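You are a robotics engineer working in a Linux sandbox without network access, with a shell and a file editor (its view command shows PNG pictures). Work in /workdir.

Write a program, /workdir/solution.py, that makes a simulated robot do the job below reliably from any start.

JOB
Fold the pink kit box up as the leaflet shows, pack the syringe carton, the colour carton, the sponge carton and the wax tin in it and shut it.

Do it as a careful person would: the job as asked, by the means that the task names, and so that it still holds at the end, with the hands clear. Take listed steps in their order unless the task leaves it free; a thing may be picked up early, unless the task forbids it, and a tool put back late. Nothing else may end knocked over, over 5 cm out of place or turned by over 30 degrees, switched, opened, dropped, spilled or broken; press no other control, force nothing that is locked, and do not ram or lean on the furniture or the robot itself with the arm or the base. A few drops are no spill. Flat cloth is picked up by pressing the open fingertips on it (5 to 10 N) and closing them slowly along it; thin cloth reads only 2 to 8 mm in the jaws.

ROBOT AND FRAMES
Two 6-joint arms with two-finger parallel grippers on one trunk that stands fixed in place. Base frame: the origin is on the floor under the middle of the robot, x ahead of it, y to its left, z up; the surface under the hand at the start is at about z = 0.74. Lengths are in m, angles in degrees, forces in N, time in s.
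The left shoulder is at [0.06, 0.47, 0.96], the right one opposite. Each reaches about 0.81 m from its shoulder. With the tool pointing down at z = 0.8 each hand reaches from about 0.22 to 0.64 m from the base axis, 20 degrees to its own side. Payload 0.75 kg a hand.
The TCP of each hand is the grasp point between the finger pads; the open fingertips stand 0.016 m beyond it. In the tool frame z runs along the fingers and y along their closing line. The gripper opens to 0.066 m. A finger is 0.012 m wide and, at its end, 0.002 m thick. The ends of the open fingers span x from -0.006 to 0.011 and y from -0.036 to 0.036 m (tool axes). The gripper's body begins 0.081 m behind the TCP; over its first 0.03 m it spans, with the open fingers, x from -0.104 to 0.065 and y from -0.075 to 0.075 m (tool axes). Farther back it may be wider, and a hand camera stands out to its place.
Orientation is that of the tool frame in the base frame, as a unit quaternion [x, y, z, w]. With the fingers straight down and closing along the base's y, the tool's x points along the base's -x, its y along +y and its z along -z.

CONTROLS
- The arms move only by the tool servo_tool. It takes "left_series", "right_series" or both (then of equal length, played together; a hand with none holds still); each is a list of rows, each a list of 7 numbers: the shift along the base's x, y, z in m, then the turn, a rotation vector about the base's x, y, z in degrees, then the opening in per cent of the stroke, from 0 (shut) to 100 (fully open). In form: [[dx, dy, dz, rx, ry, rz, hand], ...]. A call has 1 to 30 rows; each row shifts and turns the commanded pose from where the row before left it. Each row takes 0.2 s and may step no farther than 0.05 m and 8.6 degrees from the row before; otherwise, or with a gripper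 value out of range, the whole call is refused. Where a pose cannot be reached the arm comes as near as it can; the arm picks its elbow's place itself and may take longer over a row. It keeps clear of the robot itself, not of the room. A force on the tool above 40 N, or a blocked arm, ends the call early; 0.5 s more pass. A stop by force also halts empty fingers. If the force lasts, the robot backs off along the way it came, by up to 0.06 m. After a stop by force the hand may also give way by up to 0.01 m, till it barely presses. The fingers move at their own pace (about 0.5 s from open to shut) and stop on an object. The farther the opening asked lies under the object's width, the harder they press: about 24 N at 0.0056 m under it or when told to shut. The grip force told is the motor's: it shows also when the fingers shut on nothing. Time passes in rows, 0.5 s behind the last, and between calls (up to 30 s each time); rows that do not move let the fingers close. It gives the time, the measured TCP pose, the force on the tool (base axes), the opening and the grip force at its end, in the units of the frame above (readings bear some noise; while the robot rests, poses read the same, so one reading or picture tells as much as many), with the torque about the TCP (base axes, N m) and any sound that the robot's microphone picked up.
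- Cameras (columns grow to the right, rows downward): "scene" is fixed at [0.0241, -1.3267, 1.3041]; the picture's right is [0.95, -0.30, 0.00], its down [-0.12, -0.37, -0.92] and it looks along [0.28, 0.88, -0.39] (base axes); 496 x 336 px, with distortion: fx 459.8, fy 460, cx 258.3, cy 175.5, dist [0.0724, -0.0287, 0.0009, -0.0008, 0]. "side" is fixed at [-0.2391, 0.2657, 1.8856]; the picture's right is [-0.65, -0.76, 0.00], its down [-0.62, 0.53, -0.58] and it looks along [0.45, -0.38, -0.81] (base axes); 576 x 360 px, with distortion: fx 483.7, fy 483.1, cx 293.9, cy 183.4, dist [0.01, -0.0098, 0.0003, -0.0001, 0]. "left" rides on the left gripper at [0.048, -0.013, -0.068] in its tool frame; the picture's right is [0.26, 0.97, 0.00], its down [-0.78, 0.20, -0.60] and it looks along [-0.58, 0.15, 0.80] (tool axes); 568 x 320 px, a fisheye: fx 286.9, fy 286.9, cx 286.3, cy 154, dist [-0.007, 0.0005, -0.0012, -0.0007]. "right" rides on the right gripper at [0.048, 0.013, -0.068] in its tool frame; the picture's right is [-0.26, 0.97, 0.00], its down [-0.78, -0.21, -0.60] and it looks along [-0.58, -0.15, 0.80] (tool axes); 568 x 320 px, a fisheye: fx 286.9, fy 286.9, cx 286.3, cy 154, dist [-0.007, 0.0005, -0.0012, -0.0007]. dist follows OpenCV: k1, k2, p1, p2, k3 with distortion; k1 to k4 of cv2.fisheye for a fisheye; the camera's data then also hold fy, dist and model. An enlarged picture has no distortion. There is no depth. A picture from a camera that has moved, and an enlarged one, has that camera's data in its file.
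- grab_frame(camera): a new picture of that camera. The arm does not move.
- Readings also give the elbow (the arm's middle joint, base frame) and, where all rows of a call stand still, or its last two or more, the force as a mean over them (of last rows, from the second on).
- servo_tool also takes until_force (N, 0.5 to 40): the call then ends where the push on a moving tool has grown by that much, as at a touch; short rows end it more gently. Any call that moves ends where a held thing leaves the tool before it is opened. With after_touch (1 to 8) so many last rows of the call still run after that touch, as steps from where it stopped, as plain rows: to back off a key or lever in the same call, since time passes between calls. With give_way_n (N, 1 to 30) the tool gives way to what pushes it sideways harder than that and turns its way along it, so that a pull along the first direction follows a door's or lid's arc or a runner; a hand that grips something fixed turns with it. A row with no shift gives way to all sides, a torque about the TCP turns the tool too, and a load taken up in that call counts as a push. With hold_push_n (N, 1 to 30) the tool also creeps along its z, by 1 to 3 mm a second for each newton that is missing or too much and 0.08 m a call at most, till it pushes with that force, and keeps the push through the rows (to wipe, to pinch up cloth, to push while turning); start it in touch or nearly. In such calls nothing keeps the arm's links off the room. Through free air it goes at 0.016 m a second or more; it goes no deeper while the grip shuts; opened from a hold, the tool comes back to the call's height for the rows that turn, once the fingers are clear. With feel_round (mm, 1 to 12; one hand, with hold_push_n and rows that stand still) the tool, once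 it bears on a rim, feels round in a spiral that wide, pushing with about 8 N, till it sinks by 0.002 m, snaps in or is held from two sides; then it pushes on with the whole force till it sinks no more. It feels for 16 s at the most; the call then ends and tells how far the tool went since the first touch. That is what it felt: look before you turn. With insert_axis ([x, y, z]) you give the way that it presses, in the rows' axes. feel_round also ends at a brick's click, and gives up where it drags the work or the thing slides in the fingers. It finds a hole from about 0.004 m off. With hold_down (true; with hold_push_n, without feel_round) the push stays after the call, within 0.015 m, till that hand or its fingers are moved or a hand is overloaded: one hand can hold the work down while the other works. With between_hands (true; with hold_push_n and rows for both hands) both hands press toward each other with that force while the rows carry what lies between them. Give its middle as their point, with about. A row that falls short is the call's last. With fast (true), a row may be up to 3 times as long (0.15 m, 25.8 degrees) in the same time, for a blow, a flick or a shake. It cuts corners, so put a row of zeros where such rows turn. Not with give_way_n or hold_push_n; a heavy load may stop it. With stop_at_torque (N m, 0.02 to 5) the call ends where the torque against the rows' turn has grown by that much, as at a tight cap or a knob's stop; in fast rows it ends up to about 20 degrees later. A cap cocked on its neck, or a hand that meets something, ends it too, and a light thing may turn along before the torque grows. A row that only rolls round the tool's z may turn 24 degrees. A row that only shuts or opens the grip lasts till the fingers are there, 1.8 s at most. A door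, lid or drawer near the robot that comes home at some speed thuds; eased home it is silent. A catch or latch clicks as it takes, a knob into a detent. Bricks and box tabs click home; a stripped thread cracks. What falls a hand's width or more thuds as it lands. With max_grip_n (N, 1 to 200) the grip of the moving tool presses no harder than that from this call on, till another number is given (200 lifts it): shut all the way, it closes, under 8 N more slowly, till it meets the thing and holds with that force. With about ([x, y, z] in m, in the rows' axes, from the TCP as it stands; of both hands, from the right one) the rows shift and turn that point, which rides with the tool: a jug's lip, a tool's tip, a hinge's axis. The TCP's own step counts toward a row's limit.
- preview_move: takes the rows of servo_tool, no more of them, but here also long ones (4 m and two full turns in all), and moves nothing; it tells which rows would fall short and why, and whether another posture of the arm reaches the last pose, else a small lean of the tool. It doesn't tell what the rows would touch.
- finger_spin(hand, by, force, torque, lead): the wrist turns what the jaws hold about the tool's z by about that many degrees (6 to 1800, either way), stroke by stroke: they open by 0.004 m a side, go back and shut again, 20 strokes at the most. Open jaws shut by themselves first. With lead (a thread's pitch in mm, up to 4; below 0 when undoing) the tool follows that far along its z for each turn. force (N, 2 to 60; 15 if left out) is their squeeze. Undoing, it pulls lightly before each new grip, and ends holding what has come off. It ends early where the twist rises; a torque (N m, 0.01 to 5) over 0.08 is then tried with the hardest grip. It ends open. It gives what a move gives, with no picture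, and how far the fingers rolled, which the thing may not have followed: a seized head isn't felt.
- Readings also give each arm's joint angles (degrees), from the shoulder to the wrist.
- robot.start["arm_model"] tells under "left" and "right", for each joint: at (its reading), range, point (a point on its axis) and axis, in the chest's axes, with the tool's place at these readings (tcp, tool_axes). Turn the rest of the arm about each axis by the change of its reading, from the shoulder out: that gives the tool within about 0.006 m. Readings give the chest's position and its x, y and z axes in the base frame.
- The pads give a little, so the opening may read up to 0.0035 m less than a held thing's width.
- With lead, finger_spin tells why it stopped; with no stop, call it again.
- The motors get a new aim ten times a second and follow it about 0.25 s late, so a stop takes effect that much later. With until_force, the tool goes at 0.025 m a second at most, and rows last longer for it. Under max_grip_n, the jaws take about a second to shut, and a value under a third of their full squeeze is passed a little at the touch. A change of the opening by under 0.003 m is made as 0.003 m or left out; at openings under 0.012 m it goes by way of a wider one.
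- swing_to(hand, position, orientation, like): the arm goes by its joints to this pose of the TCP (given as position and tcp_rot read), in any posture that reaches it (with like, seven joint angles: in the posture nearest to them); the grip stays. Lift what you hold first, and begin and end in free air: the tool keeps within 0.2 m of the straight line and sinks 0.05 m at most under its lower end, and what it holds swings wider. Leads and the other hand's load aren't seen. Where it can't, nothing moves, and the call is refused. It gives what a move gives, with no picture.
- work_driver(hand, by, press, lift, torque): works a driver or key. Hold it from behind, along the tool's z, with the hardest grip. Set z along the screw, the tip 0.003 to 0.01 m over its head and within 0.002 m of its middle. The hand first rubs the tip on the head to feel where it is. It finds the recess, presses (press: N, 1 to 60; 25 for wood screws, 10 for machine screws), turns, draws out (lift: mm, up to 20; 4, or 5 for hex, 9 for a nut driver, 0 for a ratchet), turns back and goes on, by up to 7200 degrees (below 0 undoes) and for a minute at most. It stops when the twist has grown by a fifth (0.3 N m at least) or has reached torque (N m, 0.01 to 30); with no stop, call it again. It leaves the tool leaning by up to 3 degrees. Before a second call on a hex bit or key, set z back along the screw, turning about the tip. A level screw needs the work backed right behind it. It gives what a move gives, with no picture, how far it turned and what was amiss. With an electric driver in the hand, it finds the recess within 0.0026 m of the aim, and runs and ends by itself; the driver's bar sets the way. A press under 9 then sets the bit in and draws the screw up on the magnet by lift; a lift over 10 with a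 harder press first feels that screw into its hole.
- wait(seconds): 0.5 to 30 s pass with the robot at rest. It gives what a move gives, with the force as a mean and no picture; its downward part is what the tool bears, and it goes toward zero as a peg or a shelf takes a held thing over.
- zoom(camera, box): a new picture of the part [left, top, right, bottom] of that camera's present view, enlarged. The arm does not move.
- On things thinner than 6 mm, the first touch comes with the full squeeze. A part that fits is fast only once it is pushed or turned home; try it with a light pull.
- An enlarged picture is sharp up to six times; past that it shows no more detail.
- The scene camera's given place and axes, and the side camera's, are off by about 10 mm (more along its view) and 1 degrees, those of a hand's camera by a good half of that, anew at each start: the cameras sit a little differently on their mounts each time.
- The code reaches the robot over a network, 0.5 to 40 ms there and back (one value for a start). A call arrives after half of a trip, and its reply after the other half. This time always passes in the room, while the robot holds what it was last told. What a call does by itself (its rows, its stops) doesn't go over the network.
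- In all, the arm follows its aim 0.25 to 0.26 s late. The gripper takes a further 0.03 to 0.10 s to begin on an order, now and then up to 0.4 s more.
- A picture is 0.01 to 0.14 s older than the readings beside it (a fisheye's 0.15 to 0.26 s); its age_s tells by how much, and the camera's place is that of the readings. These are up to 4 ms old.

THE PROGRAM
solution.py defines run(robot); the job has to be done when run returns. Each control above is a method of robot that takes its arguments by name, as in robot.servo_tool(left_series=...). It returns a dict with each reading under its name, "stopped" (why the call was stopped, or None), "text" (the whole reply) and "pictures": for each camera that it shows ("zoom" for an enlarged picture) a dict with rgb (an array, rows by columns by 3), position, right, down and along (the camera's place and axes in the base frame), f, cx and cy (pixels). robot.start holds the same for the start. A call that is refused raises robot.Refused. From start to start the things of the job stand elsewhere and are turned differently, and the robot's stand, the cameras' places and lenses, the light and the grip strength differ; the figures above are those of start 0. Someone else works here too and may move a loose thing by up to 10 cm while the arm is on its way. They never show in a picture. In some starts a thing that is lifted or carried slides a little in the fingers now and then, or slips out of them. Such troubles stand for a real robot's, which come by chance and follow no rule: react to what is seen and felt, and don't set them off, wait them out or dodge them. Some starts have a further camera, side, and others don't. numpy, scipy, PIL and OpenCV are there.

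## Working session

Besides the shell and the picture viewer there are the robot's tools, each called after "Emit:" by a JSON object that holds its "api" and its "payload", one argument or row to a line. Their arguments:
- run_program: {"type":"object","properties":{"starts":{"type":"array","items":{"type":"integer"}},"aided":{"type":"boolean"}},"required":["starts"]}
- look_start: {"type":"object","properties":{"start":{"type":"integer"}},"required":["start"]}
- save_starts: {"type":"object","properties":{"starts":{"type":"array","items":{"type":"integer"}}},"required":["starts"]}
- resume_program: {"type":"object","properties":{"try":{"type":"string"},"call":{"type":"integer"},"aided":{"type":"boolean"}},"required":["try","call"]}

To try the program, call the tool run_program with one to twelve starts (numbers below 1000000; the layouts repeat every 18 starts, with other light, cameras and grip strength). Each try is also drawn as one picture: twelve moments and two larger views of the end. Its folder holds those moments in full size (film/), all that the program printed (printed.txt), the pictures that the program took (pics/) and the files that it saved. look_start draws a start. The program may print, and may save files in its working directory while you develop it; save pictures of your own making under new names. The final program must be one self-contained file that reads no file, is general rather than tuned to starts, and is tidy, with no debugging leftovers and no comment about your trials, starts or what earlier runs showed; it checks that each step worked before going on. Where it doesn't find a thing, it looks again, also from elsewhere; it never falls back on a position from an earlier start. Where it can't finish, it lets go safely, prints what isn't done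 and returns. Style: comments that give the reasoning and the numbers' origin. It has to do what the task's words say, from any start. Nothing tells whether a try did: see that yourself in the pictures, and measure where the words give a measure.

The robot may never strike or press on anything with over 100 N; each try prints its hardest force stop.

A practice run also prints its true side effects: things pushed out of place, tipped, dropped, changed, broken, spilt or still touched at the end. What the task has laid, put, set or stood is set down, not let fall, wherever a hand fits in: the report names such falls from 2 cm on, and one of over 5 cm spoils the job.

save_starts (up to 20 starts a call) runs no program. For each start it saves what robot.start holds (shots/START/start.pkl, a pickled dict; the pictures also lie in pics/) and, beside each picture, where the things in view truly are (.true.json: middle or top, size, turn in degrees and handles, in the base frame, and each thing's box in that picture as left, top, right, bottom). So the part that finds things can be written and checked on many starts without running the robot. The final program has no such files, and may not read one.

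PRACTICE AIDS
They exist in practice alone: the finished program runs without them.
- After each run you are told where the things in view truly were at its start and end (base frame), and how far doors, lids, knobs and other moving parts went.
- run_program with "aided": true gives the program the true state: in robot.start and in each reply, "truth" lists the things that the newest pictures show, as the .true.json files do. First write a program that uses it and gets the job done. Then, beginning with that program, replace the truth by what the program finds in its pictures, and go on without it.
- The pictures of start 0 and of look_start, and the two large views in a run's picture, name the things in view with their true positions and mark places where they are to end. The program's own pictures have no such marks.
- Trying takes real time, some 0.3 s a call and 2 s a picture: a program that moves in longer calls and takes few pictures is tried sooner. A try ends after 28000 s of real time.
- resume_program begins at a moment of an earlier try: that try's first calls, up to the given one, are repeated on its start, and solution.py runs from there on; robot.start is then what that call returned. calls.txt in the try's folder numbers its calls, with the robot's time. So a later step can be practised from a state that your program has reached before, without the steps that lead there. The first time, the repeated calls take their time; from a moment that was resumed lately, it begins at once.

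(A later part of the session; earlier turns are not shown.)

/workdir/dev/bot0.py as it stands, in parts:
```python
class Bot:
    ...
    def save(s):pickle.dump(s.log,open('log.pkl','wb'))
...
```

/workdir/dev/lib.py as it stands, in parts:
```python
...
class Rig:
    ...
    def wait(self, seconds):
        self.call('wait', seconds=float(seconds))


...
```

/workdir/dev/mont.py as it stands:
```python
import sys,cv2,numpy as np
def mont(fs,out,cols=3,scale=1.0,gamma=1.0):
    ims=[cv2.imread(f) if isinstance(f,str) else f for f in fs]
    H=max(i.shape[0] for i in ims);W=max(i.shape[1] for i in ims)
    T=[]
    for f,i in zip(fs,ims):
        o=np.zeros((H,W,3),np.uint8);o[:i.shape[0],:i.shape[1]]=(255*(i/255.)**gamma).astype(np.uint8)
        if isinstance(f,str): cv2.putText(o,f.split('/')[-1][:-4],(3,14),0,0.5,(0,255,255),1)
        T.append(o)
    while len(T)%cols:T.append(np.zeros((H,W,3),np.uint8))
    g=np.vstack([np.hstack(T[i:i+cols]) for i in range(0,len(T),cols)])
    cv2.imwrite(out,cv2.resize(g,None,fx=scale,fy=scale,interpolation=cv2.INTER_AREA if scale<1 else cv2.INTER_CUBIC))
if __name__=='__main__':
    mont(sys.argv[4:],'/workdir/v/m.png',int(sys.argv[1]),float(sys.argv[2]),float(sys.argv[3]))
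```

```bash
cd /workdir/dev; sed -n '/^64[2-9]/p;/^650/p' ../runs/066_start4/calls.txt | tr '\n' ';'; cat > ../solution.py <<'EOF'
import numpy as np
from PIL import Image
from scipy.spatial.transform import Rotation
def run(robot):
    out=open('out.txt','w');k=[0]
    def note(tag,r):
        z=robot.zoom(camera='right',box=[200,150,400,320])
        Image.fromarray(z['pictures']['zoom']['rgb']).save('z%d.png'%k[0]);k[0]+=1
        T={t['name']:t for t in z.get('truth',[])}
        print(tag,np.round(r['right_position'],4),r['right_wrist_force'],r['right_gripper_width'],r['right_grip_force'],r.get('stopped'),[(n[13:],t.get('now'),t['centre'][2]) for n,t in T.items() if n.endswith(('lid','right lid wing'))],file=out)
    r=robot.start;note('start',r)
    r=robot.wait(seconds=30);note('wait',r)
    w=100*13.5/66
    for dz in (.01,.004,.004,.006):
        r=robot.servo_tool(right_series=[[0,0,dz/3,0,0,0,w]]*3);note('up',r)
    r=robot.servo_tool(right_series=[[0,0,.003,0,0,0,w+5*i] for i in range(1,10)],max_grip_n=200);note('open',r)
    r=robot.servo_tool(right_series=[[0,0,.003,0,0,0,100]]*8);note('open',r)
EOF
```

```text
642 1601.5 s servo_tool;643 1603.4 s servo_tool;644 1608.0 s servo_tool;645 1618.5 s wait;646 1619.6 s servo_tool;647 1620.6 s servo_tool;648 1623.3 s servo_tool;649 1625.5 s servo_tool;650 1629.8 s servo_tool;
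```

Emit:
{"api": "resume_program", "payload": {
  "try": "066_start4",
  "call": 644,
  "aided": true
}}

```text
start 4: the program ran to its end; ended at 1650 s after 15 calls; force stops 0; side effects: kit box lid is still touched; picture: runs/067_start4/film.png
truly, at the start (base frame, m): pink kit box middle [0.4, -0.085, 0.741], turned 175.0 degrees; syringe carton middle [0.437, 0.173, 0.749], turned -162.0 degrees; pink kit box inside top [0.4, -0.087, 0.743], turned 175.0 degrees; colour carton middle [0.324, 0.275, 0.749], turned -94.0 degrees; sponge carton middle [0.541, 0.097, 0.749], turned -90.0 degrees; wax tin middle [0.625, 0.196, 0.749], turned 97.0 degrees; pink kit box right side middle [0.285, -0.075, 0.741], turned to 0.0 degrees (shut 90.0, open 0.0); pink kit box right back ear middle [0.277, -0.174, 0.741], turned to 0.0 degrees (shut 90.0, open 0.0); pink kit box back wall middle [0.391, -0.185, 0.741], turned to -0.0 degrees (shut 90.0, open 0.0); pink kit box front wall middle [0.409, 0.014, 0.741], turned to -0.0 degrees (shut 90.0, open 0.0); pink kit box right front ear middle [0.295, 0.027, 0.741], turned to -0.0 degrees (shut 90.0, open 0.0); pink kit box wall top middle [0.412, 0.041, 0.741], turned to -0.0 degrees (shut 90.0, open 0.0); pink kit box left side middle [0.515, -0.096, 0.741], turned to 0.0 degrees (shut 90.0, open 0.0); pink kit box inner wall middle [0.414, 0.068, 0.741], turned to 0.0 degrees (shut 90.0, open 0.0); pink kit box right lid wing middle [0.278, -0.274, 0.741], turned to 0.0 degrees (shut 90.0, open 0.0); pink kit box lid middle [0.383, -0.28, 0.741], turned to 0.0 degrees (shut 90.0, open 0.0)
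truly, at the end (base frame, m): pink kit box middle [0.408, -0.034, 0.776], turned -179.0 degrees; syringe carton middle [0.439, 0.28, 0.749], turned 1.0 degrees; pink kit box inside top [0.408, -0.035, 0.777], turned -179.0 degrees; colour carton middle [0.324, 0.275, 0.749], turned -94.0 degrees; sponge carton middle [0.561, 0.255, 0.749], turned -120.0 degrees; wax tin middle [0.578, 0.14, 0.749], turned 51.0 degrees; pink kit box right lid wing middle [0.316, -0.232, 0.794], turned to 77.6 degrees (shut 90.0, open 0.0); pink kit box lid middle [0.408, -0.228, 0.79], turned to -3.4 degrees (shut 90.0, open 0.0); pink kit box lid flap middle [0.409, -0.319, 0.792], turned to 0.1 degrees (shut 90.0, open 0.0); pink kit box right back ear middle [0.341, -0.104, 0.797], turned to 92.0 degrees (shut 90.0, open 0.0); pink kit box back wall middle [0.408, -0.133, 0.786], turned to -1.6 degrees (shut 90.0, open 0.0); pink kit box left lid wing middle [0.49, -0.23, 0.82], turned to 97.0 degrees (shut 90.0, open 0.0); pink kit box left back ear middle [0.468, -0.103, 0.816], turned to 91.6 degrees (shut 90.0, open 0.0); pink kit box right side middle [0.315, -0.032, 0.785], turned to 91.0 degrees (shut 90.0, open 0.0); pink kit box left side middle [0.495, -0.03, 0.812], turned to 91.1 degrees (shut 90.0, open 0.0); pink kit box right front ear middle [0.344, 0.041, 0.781], turned to 89.6 degrees (shut 90.0, open 0.0)
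truly, parts that move: pink kit box right side turns from 90 (shut) to 0 (open) degrees: 0 at the start, 0 to 91 on the way, 91 at the end; pink kit box right back ear turns from 90 (shut) to 0 (open) degrees: 0 at the start, 0 to 92.2 on the way, 92 at the end; pink kit box back wall turns from 90 (shut) to 0 (open) degrees: -0 at the start, -1.6 to 1.1 on the way, -1.6 at the end; pink kit box front wall turns from 90 (shut) to 0 (open) degrees: -0 at the start, -0 to 90.7 on the way, 89.4 at the end; pink kit box right front ear turns from 90 (shut) to 0 (open) degrees: -0 at the start, -0 to 90.1 on the way, 89.6 at the end; pink kit box wall top turns from 90 (shut) to 0 (open) degrees: -0 at the start, -0 to 89.1 on the way, 87.6 at the end; pink kit box left side turns from 90 (shut) to 0 (open) degrees: 0 at the start, 0 to 91.1 on the way, 91.1 at the end; pink kit box inner wall turns from 90 (shut) to 0 (open) degrees: 0 at the start, 0 to 139.3 on the way, 91.5 at the end
```

```bash
cd /workdir/dev; cat ../runs/067_start4/out.txt; python3 mont.py 4 0.55 0.6 ../runs/067_start4/z?.png
```

```text
start [ 0.3229 -0.227   0.7604] [-4.9, -1.8, 11.7] 0.0115 0.1 None [('right lid wing', 132.7, 0.755), ('lid', 0.0, 0.741)]
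wait [ 0.323  -0.2269  0.7603] [-5.2, -2.0, 14.0] 0.0133 0.1 None [('right lid wing', 130.1, 0.755), ('lid', 0.0, 0.741)]
up [ 0.3229 -0.227   0.7606] [-2.7, 1.0, 6.2] 0.0137 0.1 None [('right lid wing', 128.8, 0.755), ('lid', 0.0, 0.741)]
up [ 0.3237 -0.2284  0.7606] [1.5, 1.0, -0.5] 0.0122 3.1 None [('right lid wing', 132.2, 0.755), ('lid', 0.4, 0.742)]
up [ 0.3244 -0.2292  0.7623] [1.9, 0.8, -1.8] 0.0122 3.6 None [('right lid wing', 132.2, 0.757), ('lid', 0.9, 0.743)]
up [ 0.3254 -0.2296  0.7677] [2.5, 1.0, -1.7] 0.0122 3.4 None [('right lid wing', 132.2, 0.762), ('lid', -0.5, 0.749)]
open [ 0.327  -0.2302  0.795 ] [2.2, 1.7, -0.2] 0.0433 0.5 None [('right lid wing', 78.3, 0.781), ('lid', -3.5, 0.769)]
open [ 0.3264 -0.2308  0.8178] [1.2, -0.3, -1.3] 0.0659 0.0 None [('right lid wing', 77.6, 0.794), ('lid', -3.4, 0.79)]
```

```bash
cd /workdir; ls; wc -l src/*; ls runs | tail -5; cat dev/b.sh; cat dev/o.sh
```

```text
dev
pics
runs
shots
solution.py
src
start0
summ.py
v
   140 src/a_geometry.py
   147 src/b_blank.py
   283 src/c_vision.py
   170 src/d_things.py
   276 src/e_arm.py
   154 src/f_bench.py
   301 src/g_mover.py
   464 src/h_fold.py
   185 src/i_lid.py
    13 src/j_job.py
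  2133 total
063_start4
064_start4
065_start4
066_start4
067_start4
#!/bin/bash
# b.sh [extra files or python lines] -> solution.py with the harness
cd /workdir; cat src/[a-y]*.py dev/wrap.py > dev/lib.py; cp dev/lib.py solution.py
for a in "$@"; do if [ -f "dev/$a" ]; then cat "dev/$a" >> solution.py; else echo "$a" >> solution.py; fi; done
python3 -c "import ast;ast.parse(open('solution.py').read())"
#!/bin/bash
# o.sh [grep pattern] [width] [run] : out.txt of the newest run call
n=${3:-$(ls /workdir/runs | tail -1 | cut -c1-3)}
for d in /workdir/runs/${n}*; do echo "== $(basename $d)"; sed -e 's/  */ /g' -e 's/\[ /[/g' -e 's/\. / /g' -e 's/\.\]/]/g' $d/out.txt | grep -E -v "${V:-^[0-9]+ w }" | grep -E "${1:-.}" | cut -c1-${2:-170}; done
```

```bash
cd /workdir; cat src/h_fold.py
```

```text
# ----------------------------------------------------------------------------------------- folding

def set_left_by(angle):
    """The angle that a crease keeps after 30 s at a larger one; the law was measured on this card."""
    return 0.632 * (angle - 10) + 1


def overfold_for(kept):
    return (kept - 1) / 0.632 + 10


class Compass:
    """One hand raising a panel the way a pair of compasses draws an arc.

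    One fingertip, the needle, holds the parent panel down at some distance from the crease. The
    other takes the panel by its free edge, and follows that edge's arc as the hand leans about the
    needle and the jaws close. Points here are (distance beyond the crease, height).
    """

    def __init__(self, name, length, along, yaw):
        i = INDEX[name]
        self.name, self.length, self.yaw = name, length, yaw
        self.away, self.tangent = AWAY[i], -AXIS[i]
        self.origin = self.away * (self.away @ PIVOT[i]) + abs(self.tangent) * along
        self.needle = 1 if (rot(Z, yaw) @ Y) @ self.away < 0 else -1

    def pose(self, distance, lean, width, z=CARD):
        return hand(self.origin - self.away * distance + z * Z, self.yaw, lean, heading(-self.away), self.needle, width)

    def edge(self, distance, angle):
        """From the needle to the lower corner of the panel's free edge."""
        return self.length * unit(angle) + CARD / 2 * unit(angle - 90) + (distance, -CARD / 2)

    def width(self, distance, lean, angle):
        """The opening at which the other finger touches the panel: its edge, or its face."""
        if angle < lean + 84:
            edge = self.edge(distance, angle)
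            return edge @ unit(lean) - 0.1 * max(0, edge @ unit(lean + 90))  # the pad is 6 degrees askew
        normal = unit(angle - 90)
        return (CARD / 2 + normal @ (distance, -CARD / 2)) / max(unit(lean) @ normal, 0.05)

    def plan(self, start, end):
        """The needle's distance, and rows of (lean, opening, angle) as far as one go can take it."""
        flat = start < 4
        # On a flat panel the other tip stands on the table, one thickness of card below the needle.
        lean = -2.6 if flat else float(np.clip(start - 52, -1, 20))
        # The open jaws leave 5 mm of play beside the edge.
        distance = max(d for d in np.arange(5, 42, 0.5) if self.width(d, lean, start) < OPEN - 4.8)
        held_at = self.edge(distance, start) @ unit(lean + 90)
        # Beyond 27 degrees the needle slips under a flat panel's grip, and beyond 45 under any.
        steepest = 27 if flat else 45 if start < 45 else 32
        rows = [(lean, self.width(distance, lean, start), start)]
        for angle in np.arange(start + 1, end + 0.1):
            edge = self.edge(distance, angle)
            sticking = heading(edge) - np.degrees(np.arcsin(min(1, held_at / norm(edge))))
            # The edge only slides along the pad, and not jams, once the panel is steep enough.
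            if sticking > steepest and angle - steepest < 60:
                break
            lean = min(steepest, max(lean, sticking, angle - 65), lean + 1)
            # Below 12 mm the jaws move by way of a wider opening, which would stab the card.
            if self.width(distance, lean, angle) < 14.5:
                break
            rows.append((lean, self.width(distance, lean, angle), angle))
        return distance, np.array(rows)

    def needs(self, arm):
        flat, middle, steep = (self.plan(start, 0)[0] for start in (0, 30, 60))
        return [(arm, self.pose(flat, -3, OPEN), -21 * Z), (arm, self.pose(flat, 27, 50), -21 * Z),
                (arm, self.pose(flat, -3, OPEN, 75), NO_PUSH), (arm, self.pose(middle, 45, 15), -13 * Z),
                (arm, self.pose(steep, 32, 15), -16 * Z),
                (arm, self.pose(middle, 45, OPEN) @ shift(0, 0, -20), NO_PUSH)]


def spaced(rows, count):
    return rows[np.round(np.linspace(0, len(rows) - 1, count)).astype(int)]


def ear_pose(box, name, angle, gap=0.0):
    """Tool pose and opening with the outer fingertip behind an ear that stands at an angle.

    The tip pushes 15 mm from the ear's end and low down: pushed at its top, the ear would bend the
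    side instead. The hand leans away from the box, and the jaws close across it.
    """
    i = INDEX[name]
    su, sv = np.sign(PIVOT[i, :2])
    angles = box.angles.copy()
    angles[PARENT[i]], angles[i] = min(90, angles[PARENT[i]] + 3), angle
    F = panel_frames(angles)[i]
    point = apply(F, (su * 102, sv * (abs(CORNERS[i][:, 1]).max() - 15), 0))
    point[2] = np.clip(point[2], 11, 14)
    opening = float(np.clip(40 - 0.3 * angle, 26, 50))
    R = rot(Y, -su * np.clip((angle - 70) / 4, 0, 15)) @ hand((0, 0, 0), -90, 28, 90 * sv)[:3, :3]
    end = grid([-1.35, 8.5], np.sign(R[0, 1] * su) * (opening / 2 + np.array([0, 2.1])), [16]).reshape(-1, 3)
    ahead = ((end - end.mean(0)) @ R.T @ F[:3, 2]).max() + gap
    return frame(R, point - R @ end.mean(0) - ahead * F[:3, 2] * (1, 1, 0) / norm(F[:2, 2])), opening


def scoop_pose(v, z, lean, opening=OPEN):
    """The left hand before the middle of the front wall, with its lower fingertip at (v, z)."""
    return hand((0, v, z), 0, lean, 90, 1, opening)


def fork_pose(wall, slope, opening=CARD):
    """The left hand along the inner wall, 12 mm from its crease, for these angles to the table."""
    tip = FRONT_CREASE + 53.8 * unit(wall + 1) + 12 * unit(slope) + CARD / 2 * unit(slope - 90)
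    return scoop_pose(*tip, 90 - slope, opening)


def rolling_pose(wall, top, inner, along, lean, gap):
    """The left hand's pose and opening for these angles of the front's three creases.

    Its upper fingertip is on the inner wall, `along` from its crease. Its lower one is behind the
    front wall's outer face by `gap`.
    """
    slope = wall + top + inner
    upper = 47.1 * unit(wall) + 6.7 * unit(wall + top) + along * unit(slope) + CARD / 2 * unit(slope - 90)
    opening = (gap + CARD / 2 - upper @ unit(wall - 90)) / (unit(-lean) @ unit(wall - 90))
    return hand((ROLL_AT, *(FRONT_CREASE + upper)), 0, lean, 90, -1, opening), opening


def pinch_pose(opening):
    """The left hand low astride the upright front wall, its outer finger on the wall."""
    return hand((ROLL_AT, 78.1, 18), 0, 0, 90, 1, opening)


def front_pin(u):
    """Where the right hand holds the base: in line with a push at u, or the box would turn."""
    return hand((u * 0.9, -15, 0), -90, 25, -90)


FRONT_CREASE = np.array([76.6, CARD / 2])
ROLL_AT, PRESS_AT = 54, -57  # u of the two hands on the front wall: over its tabs, clear of each other
# The arguments of rolling_pose as the inner wall is rolled over, and the force (v, z) that creases
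# of about 0.28 N m ask for. The wall stays some degrees short of upright while the inner wall
# passes over the ears: pushed in by the wall, they would jam it.
ROLLING = ((60, 6, 80, 37, 46, 10, -2, -1), (72, 9, 96, 37, 32, 3, -2, -3), (80, 11, 108, 37, 18, 0, -1, -4),
           (84, 11, 118, 38, 8, 0, 0, -4), (87, 12, 128, 39, 3, 0, 0, -4), (89, 13, 136, 41, 0, 0, 0, -4))
INNER_WALL = Compass('inner wall', 44, 0, 0)
EAR_PIN = {'back': hand((0, 55, 0), 0, 30, 90), 'front': hand((0, -45, 0), 0, 30, -90)}
WALL_PRESS = hand((PRESS_AT, 72, 0), 90, 20, 180)


class Folder(Mover):
    """The leaflet's steps up to the wings and the flap."""

    def needle_share(self, arm, compass):
        """What part of the downward force the needle bears, by the moment about the TCP."""
        R = self.box.pose[:3, :3]
        moment, force = 1000 * arm.reading('moment') @ R, arm.reading('wrist_force') @ R
        return 0.5 + (moment @ compass.tangent + 16 * force @ compass.away) / max(force[2], 8) / max(arm.width, 20)

    def draw_arc(self, arm, compass, end, seconds):
        """One go of the compass from the panel's present angle. Returns the angle aimed at."""
        box, name = self.box, compass.name
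        start = max(box[name], 0)
        distance, rows = compass.plan(start, end)
        flat = start < 4
        lean, force = (-3.0, 19) if flat else (rows[0, 0], 17 if start < 45 else 13)
        self.hover(arm, compass.pose(distance, lean, OPEN, 28 + compass.length * unit(min(start, 90))[1]), OPEN)
        if abs(box[name] - start) > 4:
            return None
        if not flat:
            self.work(arm, compass.pose(distance - 4, lean, OPEN, 11))
        arm.finger = compass.needle
        self.press(arm, lambda z: compass.pose(distance, lean, OPEN, z), force, sideways=-2 * compass.away)
        if flat:
            # Both tips have to be down, the needle bearing the most; half a degree shifts a tenth.
            for way, tries in ((-1, 5), (1, 6)):
                for _ in range(tries):
                    if (self.needle_share(arm, compass) - 0.7) * way > 0:
                        break
                    lean += 0.5 * way
                    self.work(arm, [compass.pose(distance, lean, OPEN)] * 2, **holding(force))
            # 12 N on the cut edge lift it by friction without buckling the panel.
            self.work(arm, [compass.pose(distance, lean, OPEN - k) for k in (1, 2, 3, 4, 5, 5, 5)], 30,
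                      max_grip_n=12, **holding(force))
            self.work(arm, [compass.pose(distance, tilt + lean + 2.6, width) for tilt, width, _ in spaced(rows, 18)],
                      **holding(force, 15))
        else:
            path = np.r_[np.linspace((lean, OPEN, start), rows[0], 4)[[1, 2, 3, 3]],
                         spaced(rows, min(36, len(rows) // 3 + 2))]
            # The pads give by about 1.5 mm. A shallow panel is lifted by friction, which takes more.
            squeeze, limit = (4.5, 10) if start < 22 else (1.5, 15)
            # A leaning tip pierces the card from about 25 N, so it presses less as the lean grows.
            for low, high, most in ((-5, 20, force), (20, 33, 13), (33, 46, 9)):
                part = path[(low <= path[:, 0]) & (path[:, 0] < high)]
                if len(part) and self.work(arm, [compass.pose(distance, a, w) for a, w, _ in part],
                                           part[:, 1] - squeeze, (1 - most) * Z, step=50, turn=8, max_grip_n=limit,
                                           **holding(most, part[-1, 0])):
                    break
        self.rig.wait(seconds)
        # Opening under load would drive the needle into the card, where it sticks fast.
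        self.unload(arm)
        was, clear = arm.width, shift(0, 0, 3) @ arm.goal
        arm.move([clear] * 2)
        widths = np.linspace(was, OPEN, int((OPEN - was) / 5) + 2)[1:]
        arm.move([clear @ shift(0, -compass.needle * (w - was) / 2, 0) for w in widths], widths, max_grip_n=200)
        arm.finger = 0
        arm.reach([arm.pose @ shift(0, 0, -20), box.pose @ compass.pose(distance + 15, min(rows[-1, 0], 25), OPEN, 62)],
                  OPEN)
        return rows[-1, 2]

    def raise_panel(self, compass, least, aim, most):
        """Overfolds a panel until it stays at `least` or more, aiming at `aim`, never past `most`."""
        box, name, arm = self.box, compass.name, self.right
        end = overfold_for(aim)
        for _ in range(10):
            if box[name] >= least:
                return
            self.ensure(compass.needs(arm))
            self.park(self.left)
            start = box[name]
            reached = self.draw_arc(arm, compass, min(end, most), 10 if start < 27 else 30)
            if reached is None:
                continue
            box.expect(name, max(start, set_left_by(reached) - 4), 12)
            # Folded this far, a side presses its ears on the flat walls, which splays them.
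            for ear in (NAMES[i] for i in np.flatnonzero(PARENT == INDEX[name]) if reached > 140):
                box.expect(ear, min(box[ear], -20), 12)
            self.observe(arm, name, within=2.5 if reached > 110 else 6)
            # From a shallow start the needle slides up to the crease, and the go falls short.
            if reached > min(end, most) - 2 and start > 55:
                end += np.clip((aim - box[name]) / 0.632, 0, 14)
        if box[name] < least - 4:
            raise Trouble('the %s stays at %.0f degrees' % (name, box[name]))

    def fold_sides(self):
        """Leaflet, step 2. The window is narrow: the inner wall must pass between the sides, and
        a side that leans outward lifts its ears into the front wall's fold.
        """
        # Each go shifts the blank toward the needle, so the far side first takes it off the leaflet.
        for name in ('far side', 'near side'):
            self.raise_panel(Compass(name, 46.7, 0, 90), 88, 91.5, 160)

    def ear_needs(self):
        needs = [(self.left, EAR_PIN['back'], -20 * Z), (self.right, EAR_PIN['front'], -20 * Z)]
        for end, part, angle in itertools.product(('near', 'far'), ('back', 'front'), (-30, 60, 160)):
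            M, _ = ear_pose(STANDING, '%s %s ear' % (end, part), angle, 9 * (angle < 0))
            needs.append((self.right if part == 'back' else self.left, M, NO_PUSH))
        return needs

    def pin(self, arm, M, force, lean):
        """Holds the base down with shut fingers, so that the other hand can push the box."""
        self.hover(arm, shift(0, 0, 75) @ M, OPEN)
        arm.reach(self.box.pose @ shift(0, 0, 60) @ M, 0)
        self.press(arm, lambda z: shift(0, 0, z + 1) @ M, force, lean)

    def sweep_ear(self, arm, name, end):
        box = self.box
        start = box[name]
        M, opening = ear_pose(box, name, start, 9)
        self.hover(arm, shift(0, 0, 60) @ M, opening)
        arm.reach(box.pose @ ear_pose(box, name, start, 9)[0], step=15, within=2.5)
        poses, openings = zip(*(ear_pose(box, name, a) for a in np.linspace(start, end, int((end - start) / 8) + 2)))
        stopped = self.work(arm, poses, openings)
        for _ in range(0 if stopped else 3):
            arm.make_up()
        self.rig.wait(30)
        back = [ear_pose(box, name, a)[0] for a in np.linspace(end, set_left_by(end) - 22, 8)]
        arm.trim = np.zeros(3)
        self.work(arm, back)
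        arm.reach(box.pose @ shift(0, 0, 60) @ back[-1])

    def fold_ears(self):
        """Leaflet, step 3. The front ears must not stand in the way of the inner wall, and the back
        ears not in the way of the back wall.
        """
        box = self.box
        for part, arm, least, aim in (('back', self.right, 88, 94), ('front', self.left, 84, 88)):
            names = [name for name in ('near %s ear' % part, 'far %s ear' % part) if box[name] < least]
            if not names:
                continue
            self.ensure(self.ear_needs() + self.front_needs())
            self.park(arm)
            self.pin(self.other(arm), EAR_PIN[part], 18, 30)
            for name in names:
                end = overfold_for(aim) - 3
                self.observe(arm, name)
                for _ in range(4):
                    self.sweep_ear(arm, name, end)
                    box.expect(name, set_left_by(end) - 3, 12)
                    self.observe(arm, name)
                    if box[name] >= least:
                        break
                    end = min(end + np.clip((aim - box[name]) / 0.632, 0, 12), 172)
                if box[name] < least - 5:
                    raise Trouble('the %s stays at %.0f degrees' % (name, box[name]))
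            self.lift_off(self.other(arm))

    def front_needs(self):
        left, right = self.left, self.right
        return INNER_WALL.needs(left)[:3] + [
            (left, scoop_pose(183, 4, 45), NO_PUSH), (left, scoop_pose(77, 42, 58), -8 * Y),
            (left, fork_pose(0, 112), -8 * Z), (left, fork_pose(55, 108), -5 * Y),
            (left, rolling_pose(*ROLLING[3][:6])[0], -9 * Z), (left, pinch_pose(10), -9 * Z),
            (right, front_pin(0), -19 * Z), (right, front_pin(ROLL_AT), -19 * Z),
            (right, shift(0, 0, 50) @ WALL_PRESS, -30 * Z), (right, shift(0, 0, 90) @ WALL_PRESS, NO_PUSH)]

    def front_locked(self):
        box = self.box
        return box['front wall'] > 83 and box['wall top'] > 70 and box['wall top'] + box['inner wall'] > 168

    def observe_front(self, wall, top, inner, doubt, top_doubt):
        """The wall's top is too narrow to be measured well, so its angle is mostly taken as given."""
        self.box.expect('front wall', wall, doubt)
        self.box.expect('wall top', top, top_doubt)
        self.box.expect('inner wall', inner, doubt)
        self.observe(self.left, 'front wall', within=4)

    def crease_inner_wall(self):
        """Bends the inner wall's own crease beforehand, and leaves the front wall half raised.

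        Of two fresh creases in a row the first takes all the bend, and the tabs would then strike
        the base short of their slots. Pressed on the table, the first one is spared.
        """
        box, left = self.box, self.left
        if box['front wall'] < 8:
            # The edge of a flat panel has to be lifted before a finger goes under it.
            self.park(self.right)
            box.expect('inner wall', 0, 0.5)
            self.draw_arc(left, INNER_WALL, 90, 20)
            box.expect('inner wall', 9, 3)
        self.pin(self.right, front_pin(0), 17, 25)
        self.hover(left, scoop_pose(185, 55, 45), OPEN)
        left.finger = 1
        left.reach(box.pose @ scoop_pose(184, 3.5, 45), within=1)
        self.work(left, [scoop_pose(170, 3.5, 45), scoop_pose(160, 7, 45), fork_pose(35, 45, OPEN)], push=(0, -2, 2),
                  step=6)
        widths = np.linspace(OPEN, CARD, 9)[1:]
        self.work(left, [fork_pose(35, 45, width) for width in widths], widths)
        left.finger = 0
        left.grip(0)
        if left.width > 1:
            self.work(left, [fork_pose(20, 55), fork_pose(0, 65)], push=-8 * Z, step=6, turn=4)
            self.work(left, [fork_pose(0, slope) for slope in (80, 95, 112)], turn=4)
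            self.rig.wait(20)
            self.work(left, [fork_pose(10, 105), fork_pose(30, 105), fork_pose(55, 108)], push=(0, -3, 2), step=6)
            self.rig.wait(10)
            self.work(left, [fork_pose(42, 98), fork_pose(28, 88)], push=NO_PUSH, step=6)
            expected = (28, 2, 56)
        else:
            expected = (10, 0, 9)
        left.grip(30, rows=3)
        left.reach(left.pose @ shift(0, 0, -55), step=12)
        self.observe_front(*expected, 12, 2)

    def stand_front_wall(self):
        """Gets the lower finger under the half raised wall, and pushes it 41 mm from its crease."""
        box, left = self.box, self.left
        if not self.right.load.any():
            self.pin(self.right, front_pin(0), 17, 25)
        self.hover(left, scoop_pose(185, 65, 45), OPEN)
        left.finger = 1
        left.reach(box.pose @ scoop_pose(125, 5, 45), step=12)
        way = [scoop_pose(*(FRONT_CREASE + 41 * unit(a) + CARD / 2 * unit(a - 90)), lean)
               for a, lean in ((33, 48), (50, 52), (65, 56), (80, 58), (92, 58))]
        if not self.work(left, way, push=-5 * Y, step=6):
            left.make_up()
            self.rig.wait(25)
        left.trim = np.zeros(3)
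        self.work(left, [scoop_pose(100, 36, 55), scoop_pose(118, 32, 52), scoop_pose(180, 82, 50)], push=NO_PUSH,
                  step=10)
        left.finger = 0
        self.observe_front(48, box['wall top'], box['inner wall'], 10, 2)

    def raise_front(self):
        """Leaflet, step 4."""
        box = self.box
        for _ in range(6):
            creased = box['wall top'] + box['inner wall'] > 35
            if creased and box['front wall'] > 40:
                break
            if not self.right.load.any():
                self.ensure(self.front_needs())
            if creased:
                self.stand_front_wall()
            else:
                self.crease_inner_wall()
        else:
            raise Trouble('the front wall stays at %.0f degrees' % box['front wall'])
        if self.right.load.any():
            self.lift_off(self.right)

    def roll_front(self):
        """Leaflet, step 5: the left hand rolls the inner wall over the ears and pinches it to the
        front wall; the right hand presses on their top until the tabs click into their slots.
        """
        box, left, right = self.box, self.left, self.right
        if self.front_locked():
            return
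        self.ensure(self.front_needs())
        self.park(left)
        self.pin(right, front_pin(ROLL_AT), 17, 25)
        wall, top, inner = box['front wall'], box['wall top'], box['inner wall']
        rows = [(a, *((b, c) if b + c > top + inner else (top, inner)), *rest)
                for a, b, c, *rest in ROLLING if a > min(wall, 80)]
        M, opening = rolling_pose(wall, top, inner - 18, 37, rows[0][4], 16)
        self.hover(left, shift(0, 0, 50) @ M, OPEN)
        left.finger = -1
        left.reach(box.pose @ M, opening, within=2)
        for row in rows:
            M, opening = rolling_pose(*row[:6])
            if self.work(left, M, [opening - 1.5], (0, *row[6:]), step=6, turn=4):
                raise Trouble('the inner wall jammed')
            left.make_up(0)
        left.finger = 0
        for _ in range(4):
            # The pinch must be low to have leverage, and the jaws only slide down while they are slack.
            self.work(left, [pinch_pose(24)] * 3, 24, -3 * Z)
            for _ in range(4):
                if left.miss[2] < -1.5:
                    left.make_up(3)
            self.work(left, [pinch_pose(w) for w in (20, 16, 12, 10, 10, 10, 10)], [18, 13] + [0] * 5, NO_PUSH)
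            if left.width < 10.5:  # three layers of card
                break
        left.goal, left.trim = left.pose, np.zeros(3)
        left.grip(0, 12)  # eased, so that the inner wall can slide down
        for name, angle in (('front wall', 90), ('wall top', 60), ('inner wall', 120)):
            box.expect(name, angle, 1)
        self.lift_off(right, 40)
        right.reach(box.pose @ hand((-20, -60, 100), 0, 25, -110))
        caught = any(self.press_tabs(v) for v in (0, 1.5, -1.5))
        right.reach(box.pose @ shift(-25, -120, 110) @ WALL_PRESS)
        self.park(right)
        left.grip(30)
        self.lift_off(left)
        self.observe_front(*((90, 88, 92, 3, 3) if caught else (54, 32, 78, 20, 8)))
        if not self.front_locked():
            raise Trouble('the tabs of the inner wall did not catch')

    def press_tabs(self, v):
        """Presses on the ridge of the pinched front wall. Tells whether both tabs clicked."""
        box, right, clicks = self.box, self.right, self.rig.clicks
        right.reach(box.pose @ shift(0, -90, 100) @ WALL_PRESS)
        box.update(right.look())
        right.reach(box.pose @ shift(0, v, 75) @ WALL_PRESS)
        right.reach(box.pose @ shift(0, v, 59) @ WALL_PRESS, within=1)
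        for z, force in ((54, 6), (53, 12), (52, 18), (51, 23), (50, 27), (49, 30), (48, 33)):
            stopped = self.work(right, [shift(0, v, z) @ WALL_PRESS] * 3, push=-force * Z)
            slid_off = apply(right.pose, TIP)[2] < 44
            if stopped or slid_off or self.rig.clicks > clicks + 1:
                break
        if self.rig.clicks > clicks + 1:
            # The slots now hold the inner wall, and without the pinch it goes all the way down.
            self.left.grip(30)
            self.work(right, [shift(0, v + 1, 49) @ WALL_PRESS] * 4, push=-28 * Z)
            self.rig.wait(20)
        self.unload(right)
        right.reach(shift(0, 0, 80 - apply(right.pose, TIP)[2]) @ right.pose)
        return self.rig.clicks > clicks + 1

    def fold_wings(self):
        """Leaflet, step 6. The wings must pass inside the sides. The flap is left springy: it is
        its pressure on the front wall that keeps the lid shut.
        """
        for name in ('far wing', 'near wing'):
            self.raise_panel(Compass(name, 39, -205, 90), 91, 97, 170)
        self.raise_panel(Compass('flap', 37.5, 0, 0), 52, 61, 115)


STANDING = Box()
STANDING.angles[[INDEX['near side'], INDEX['far side']]] = 90
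```

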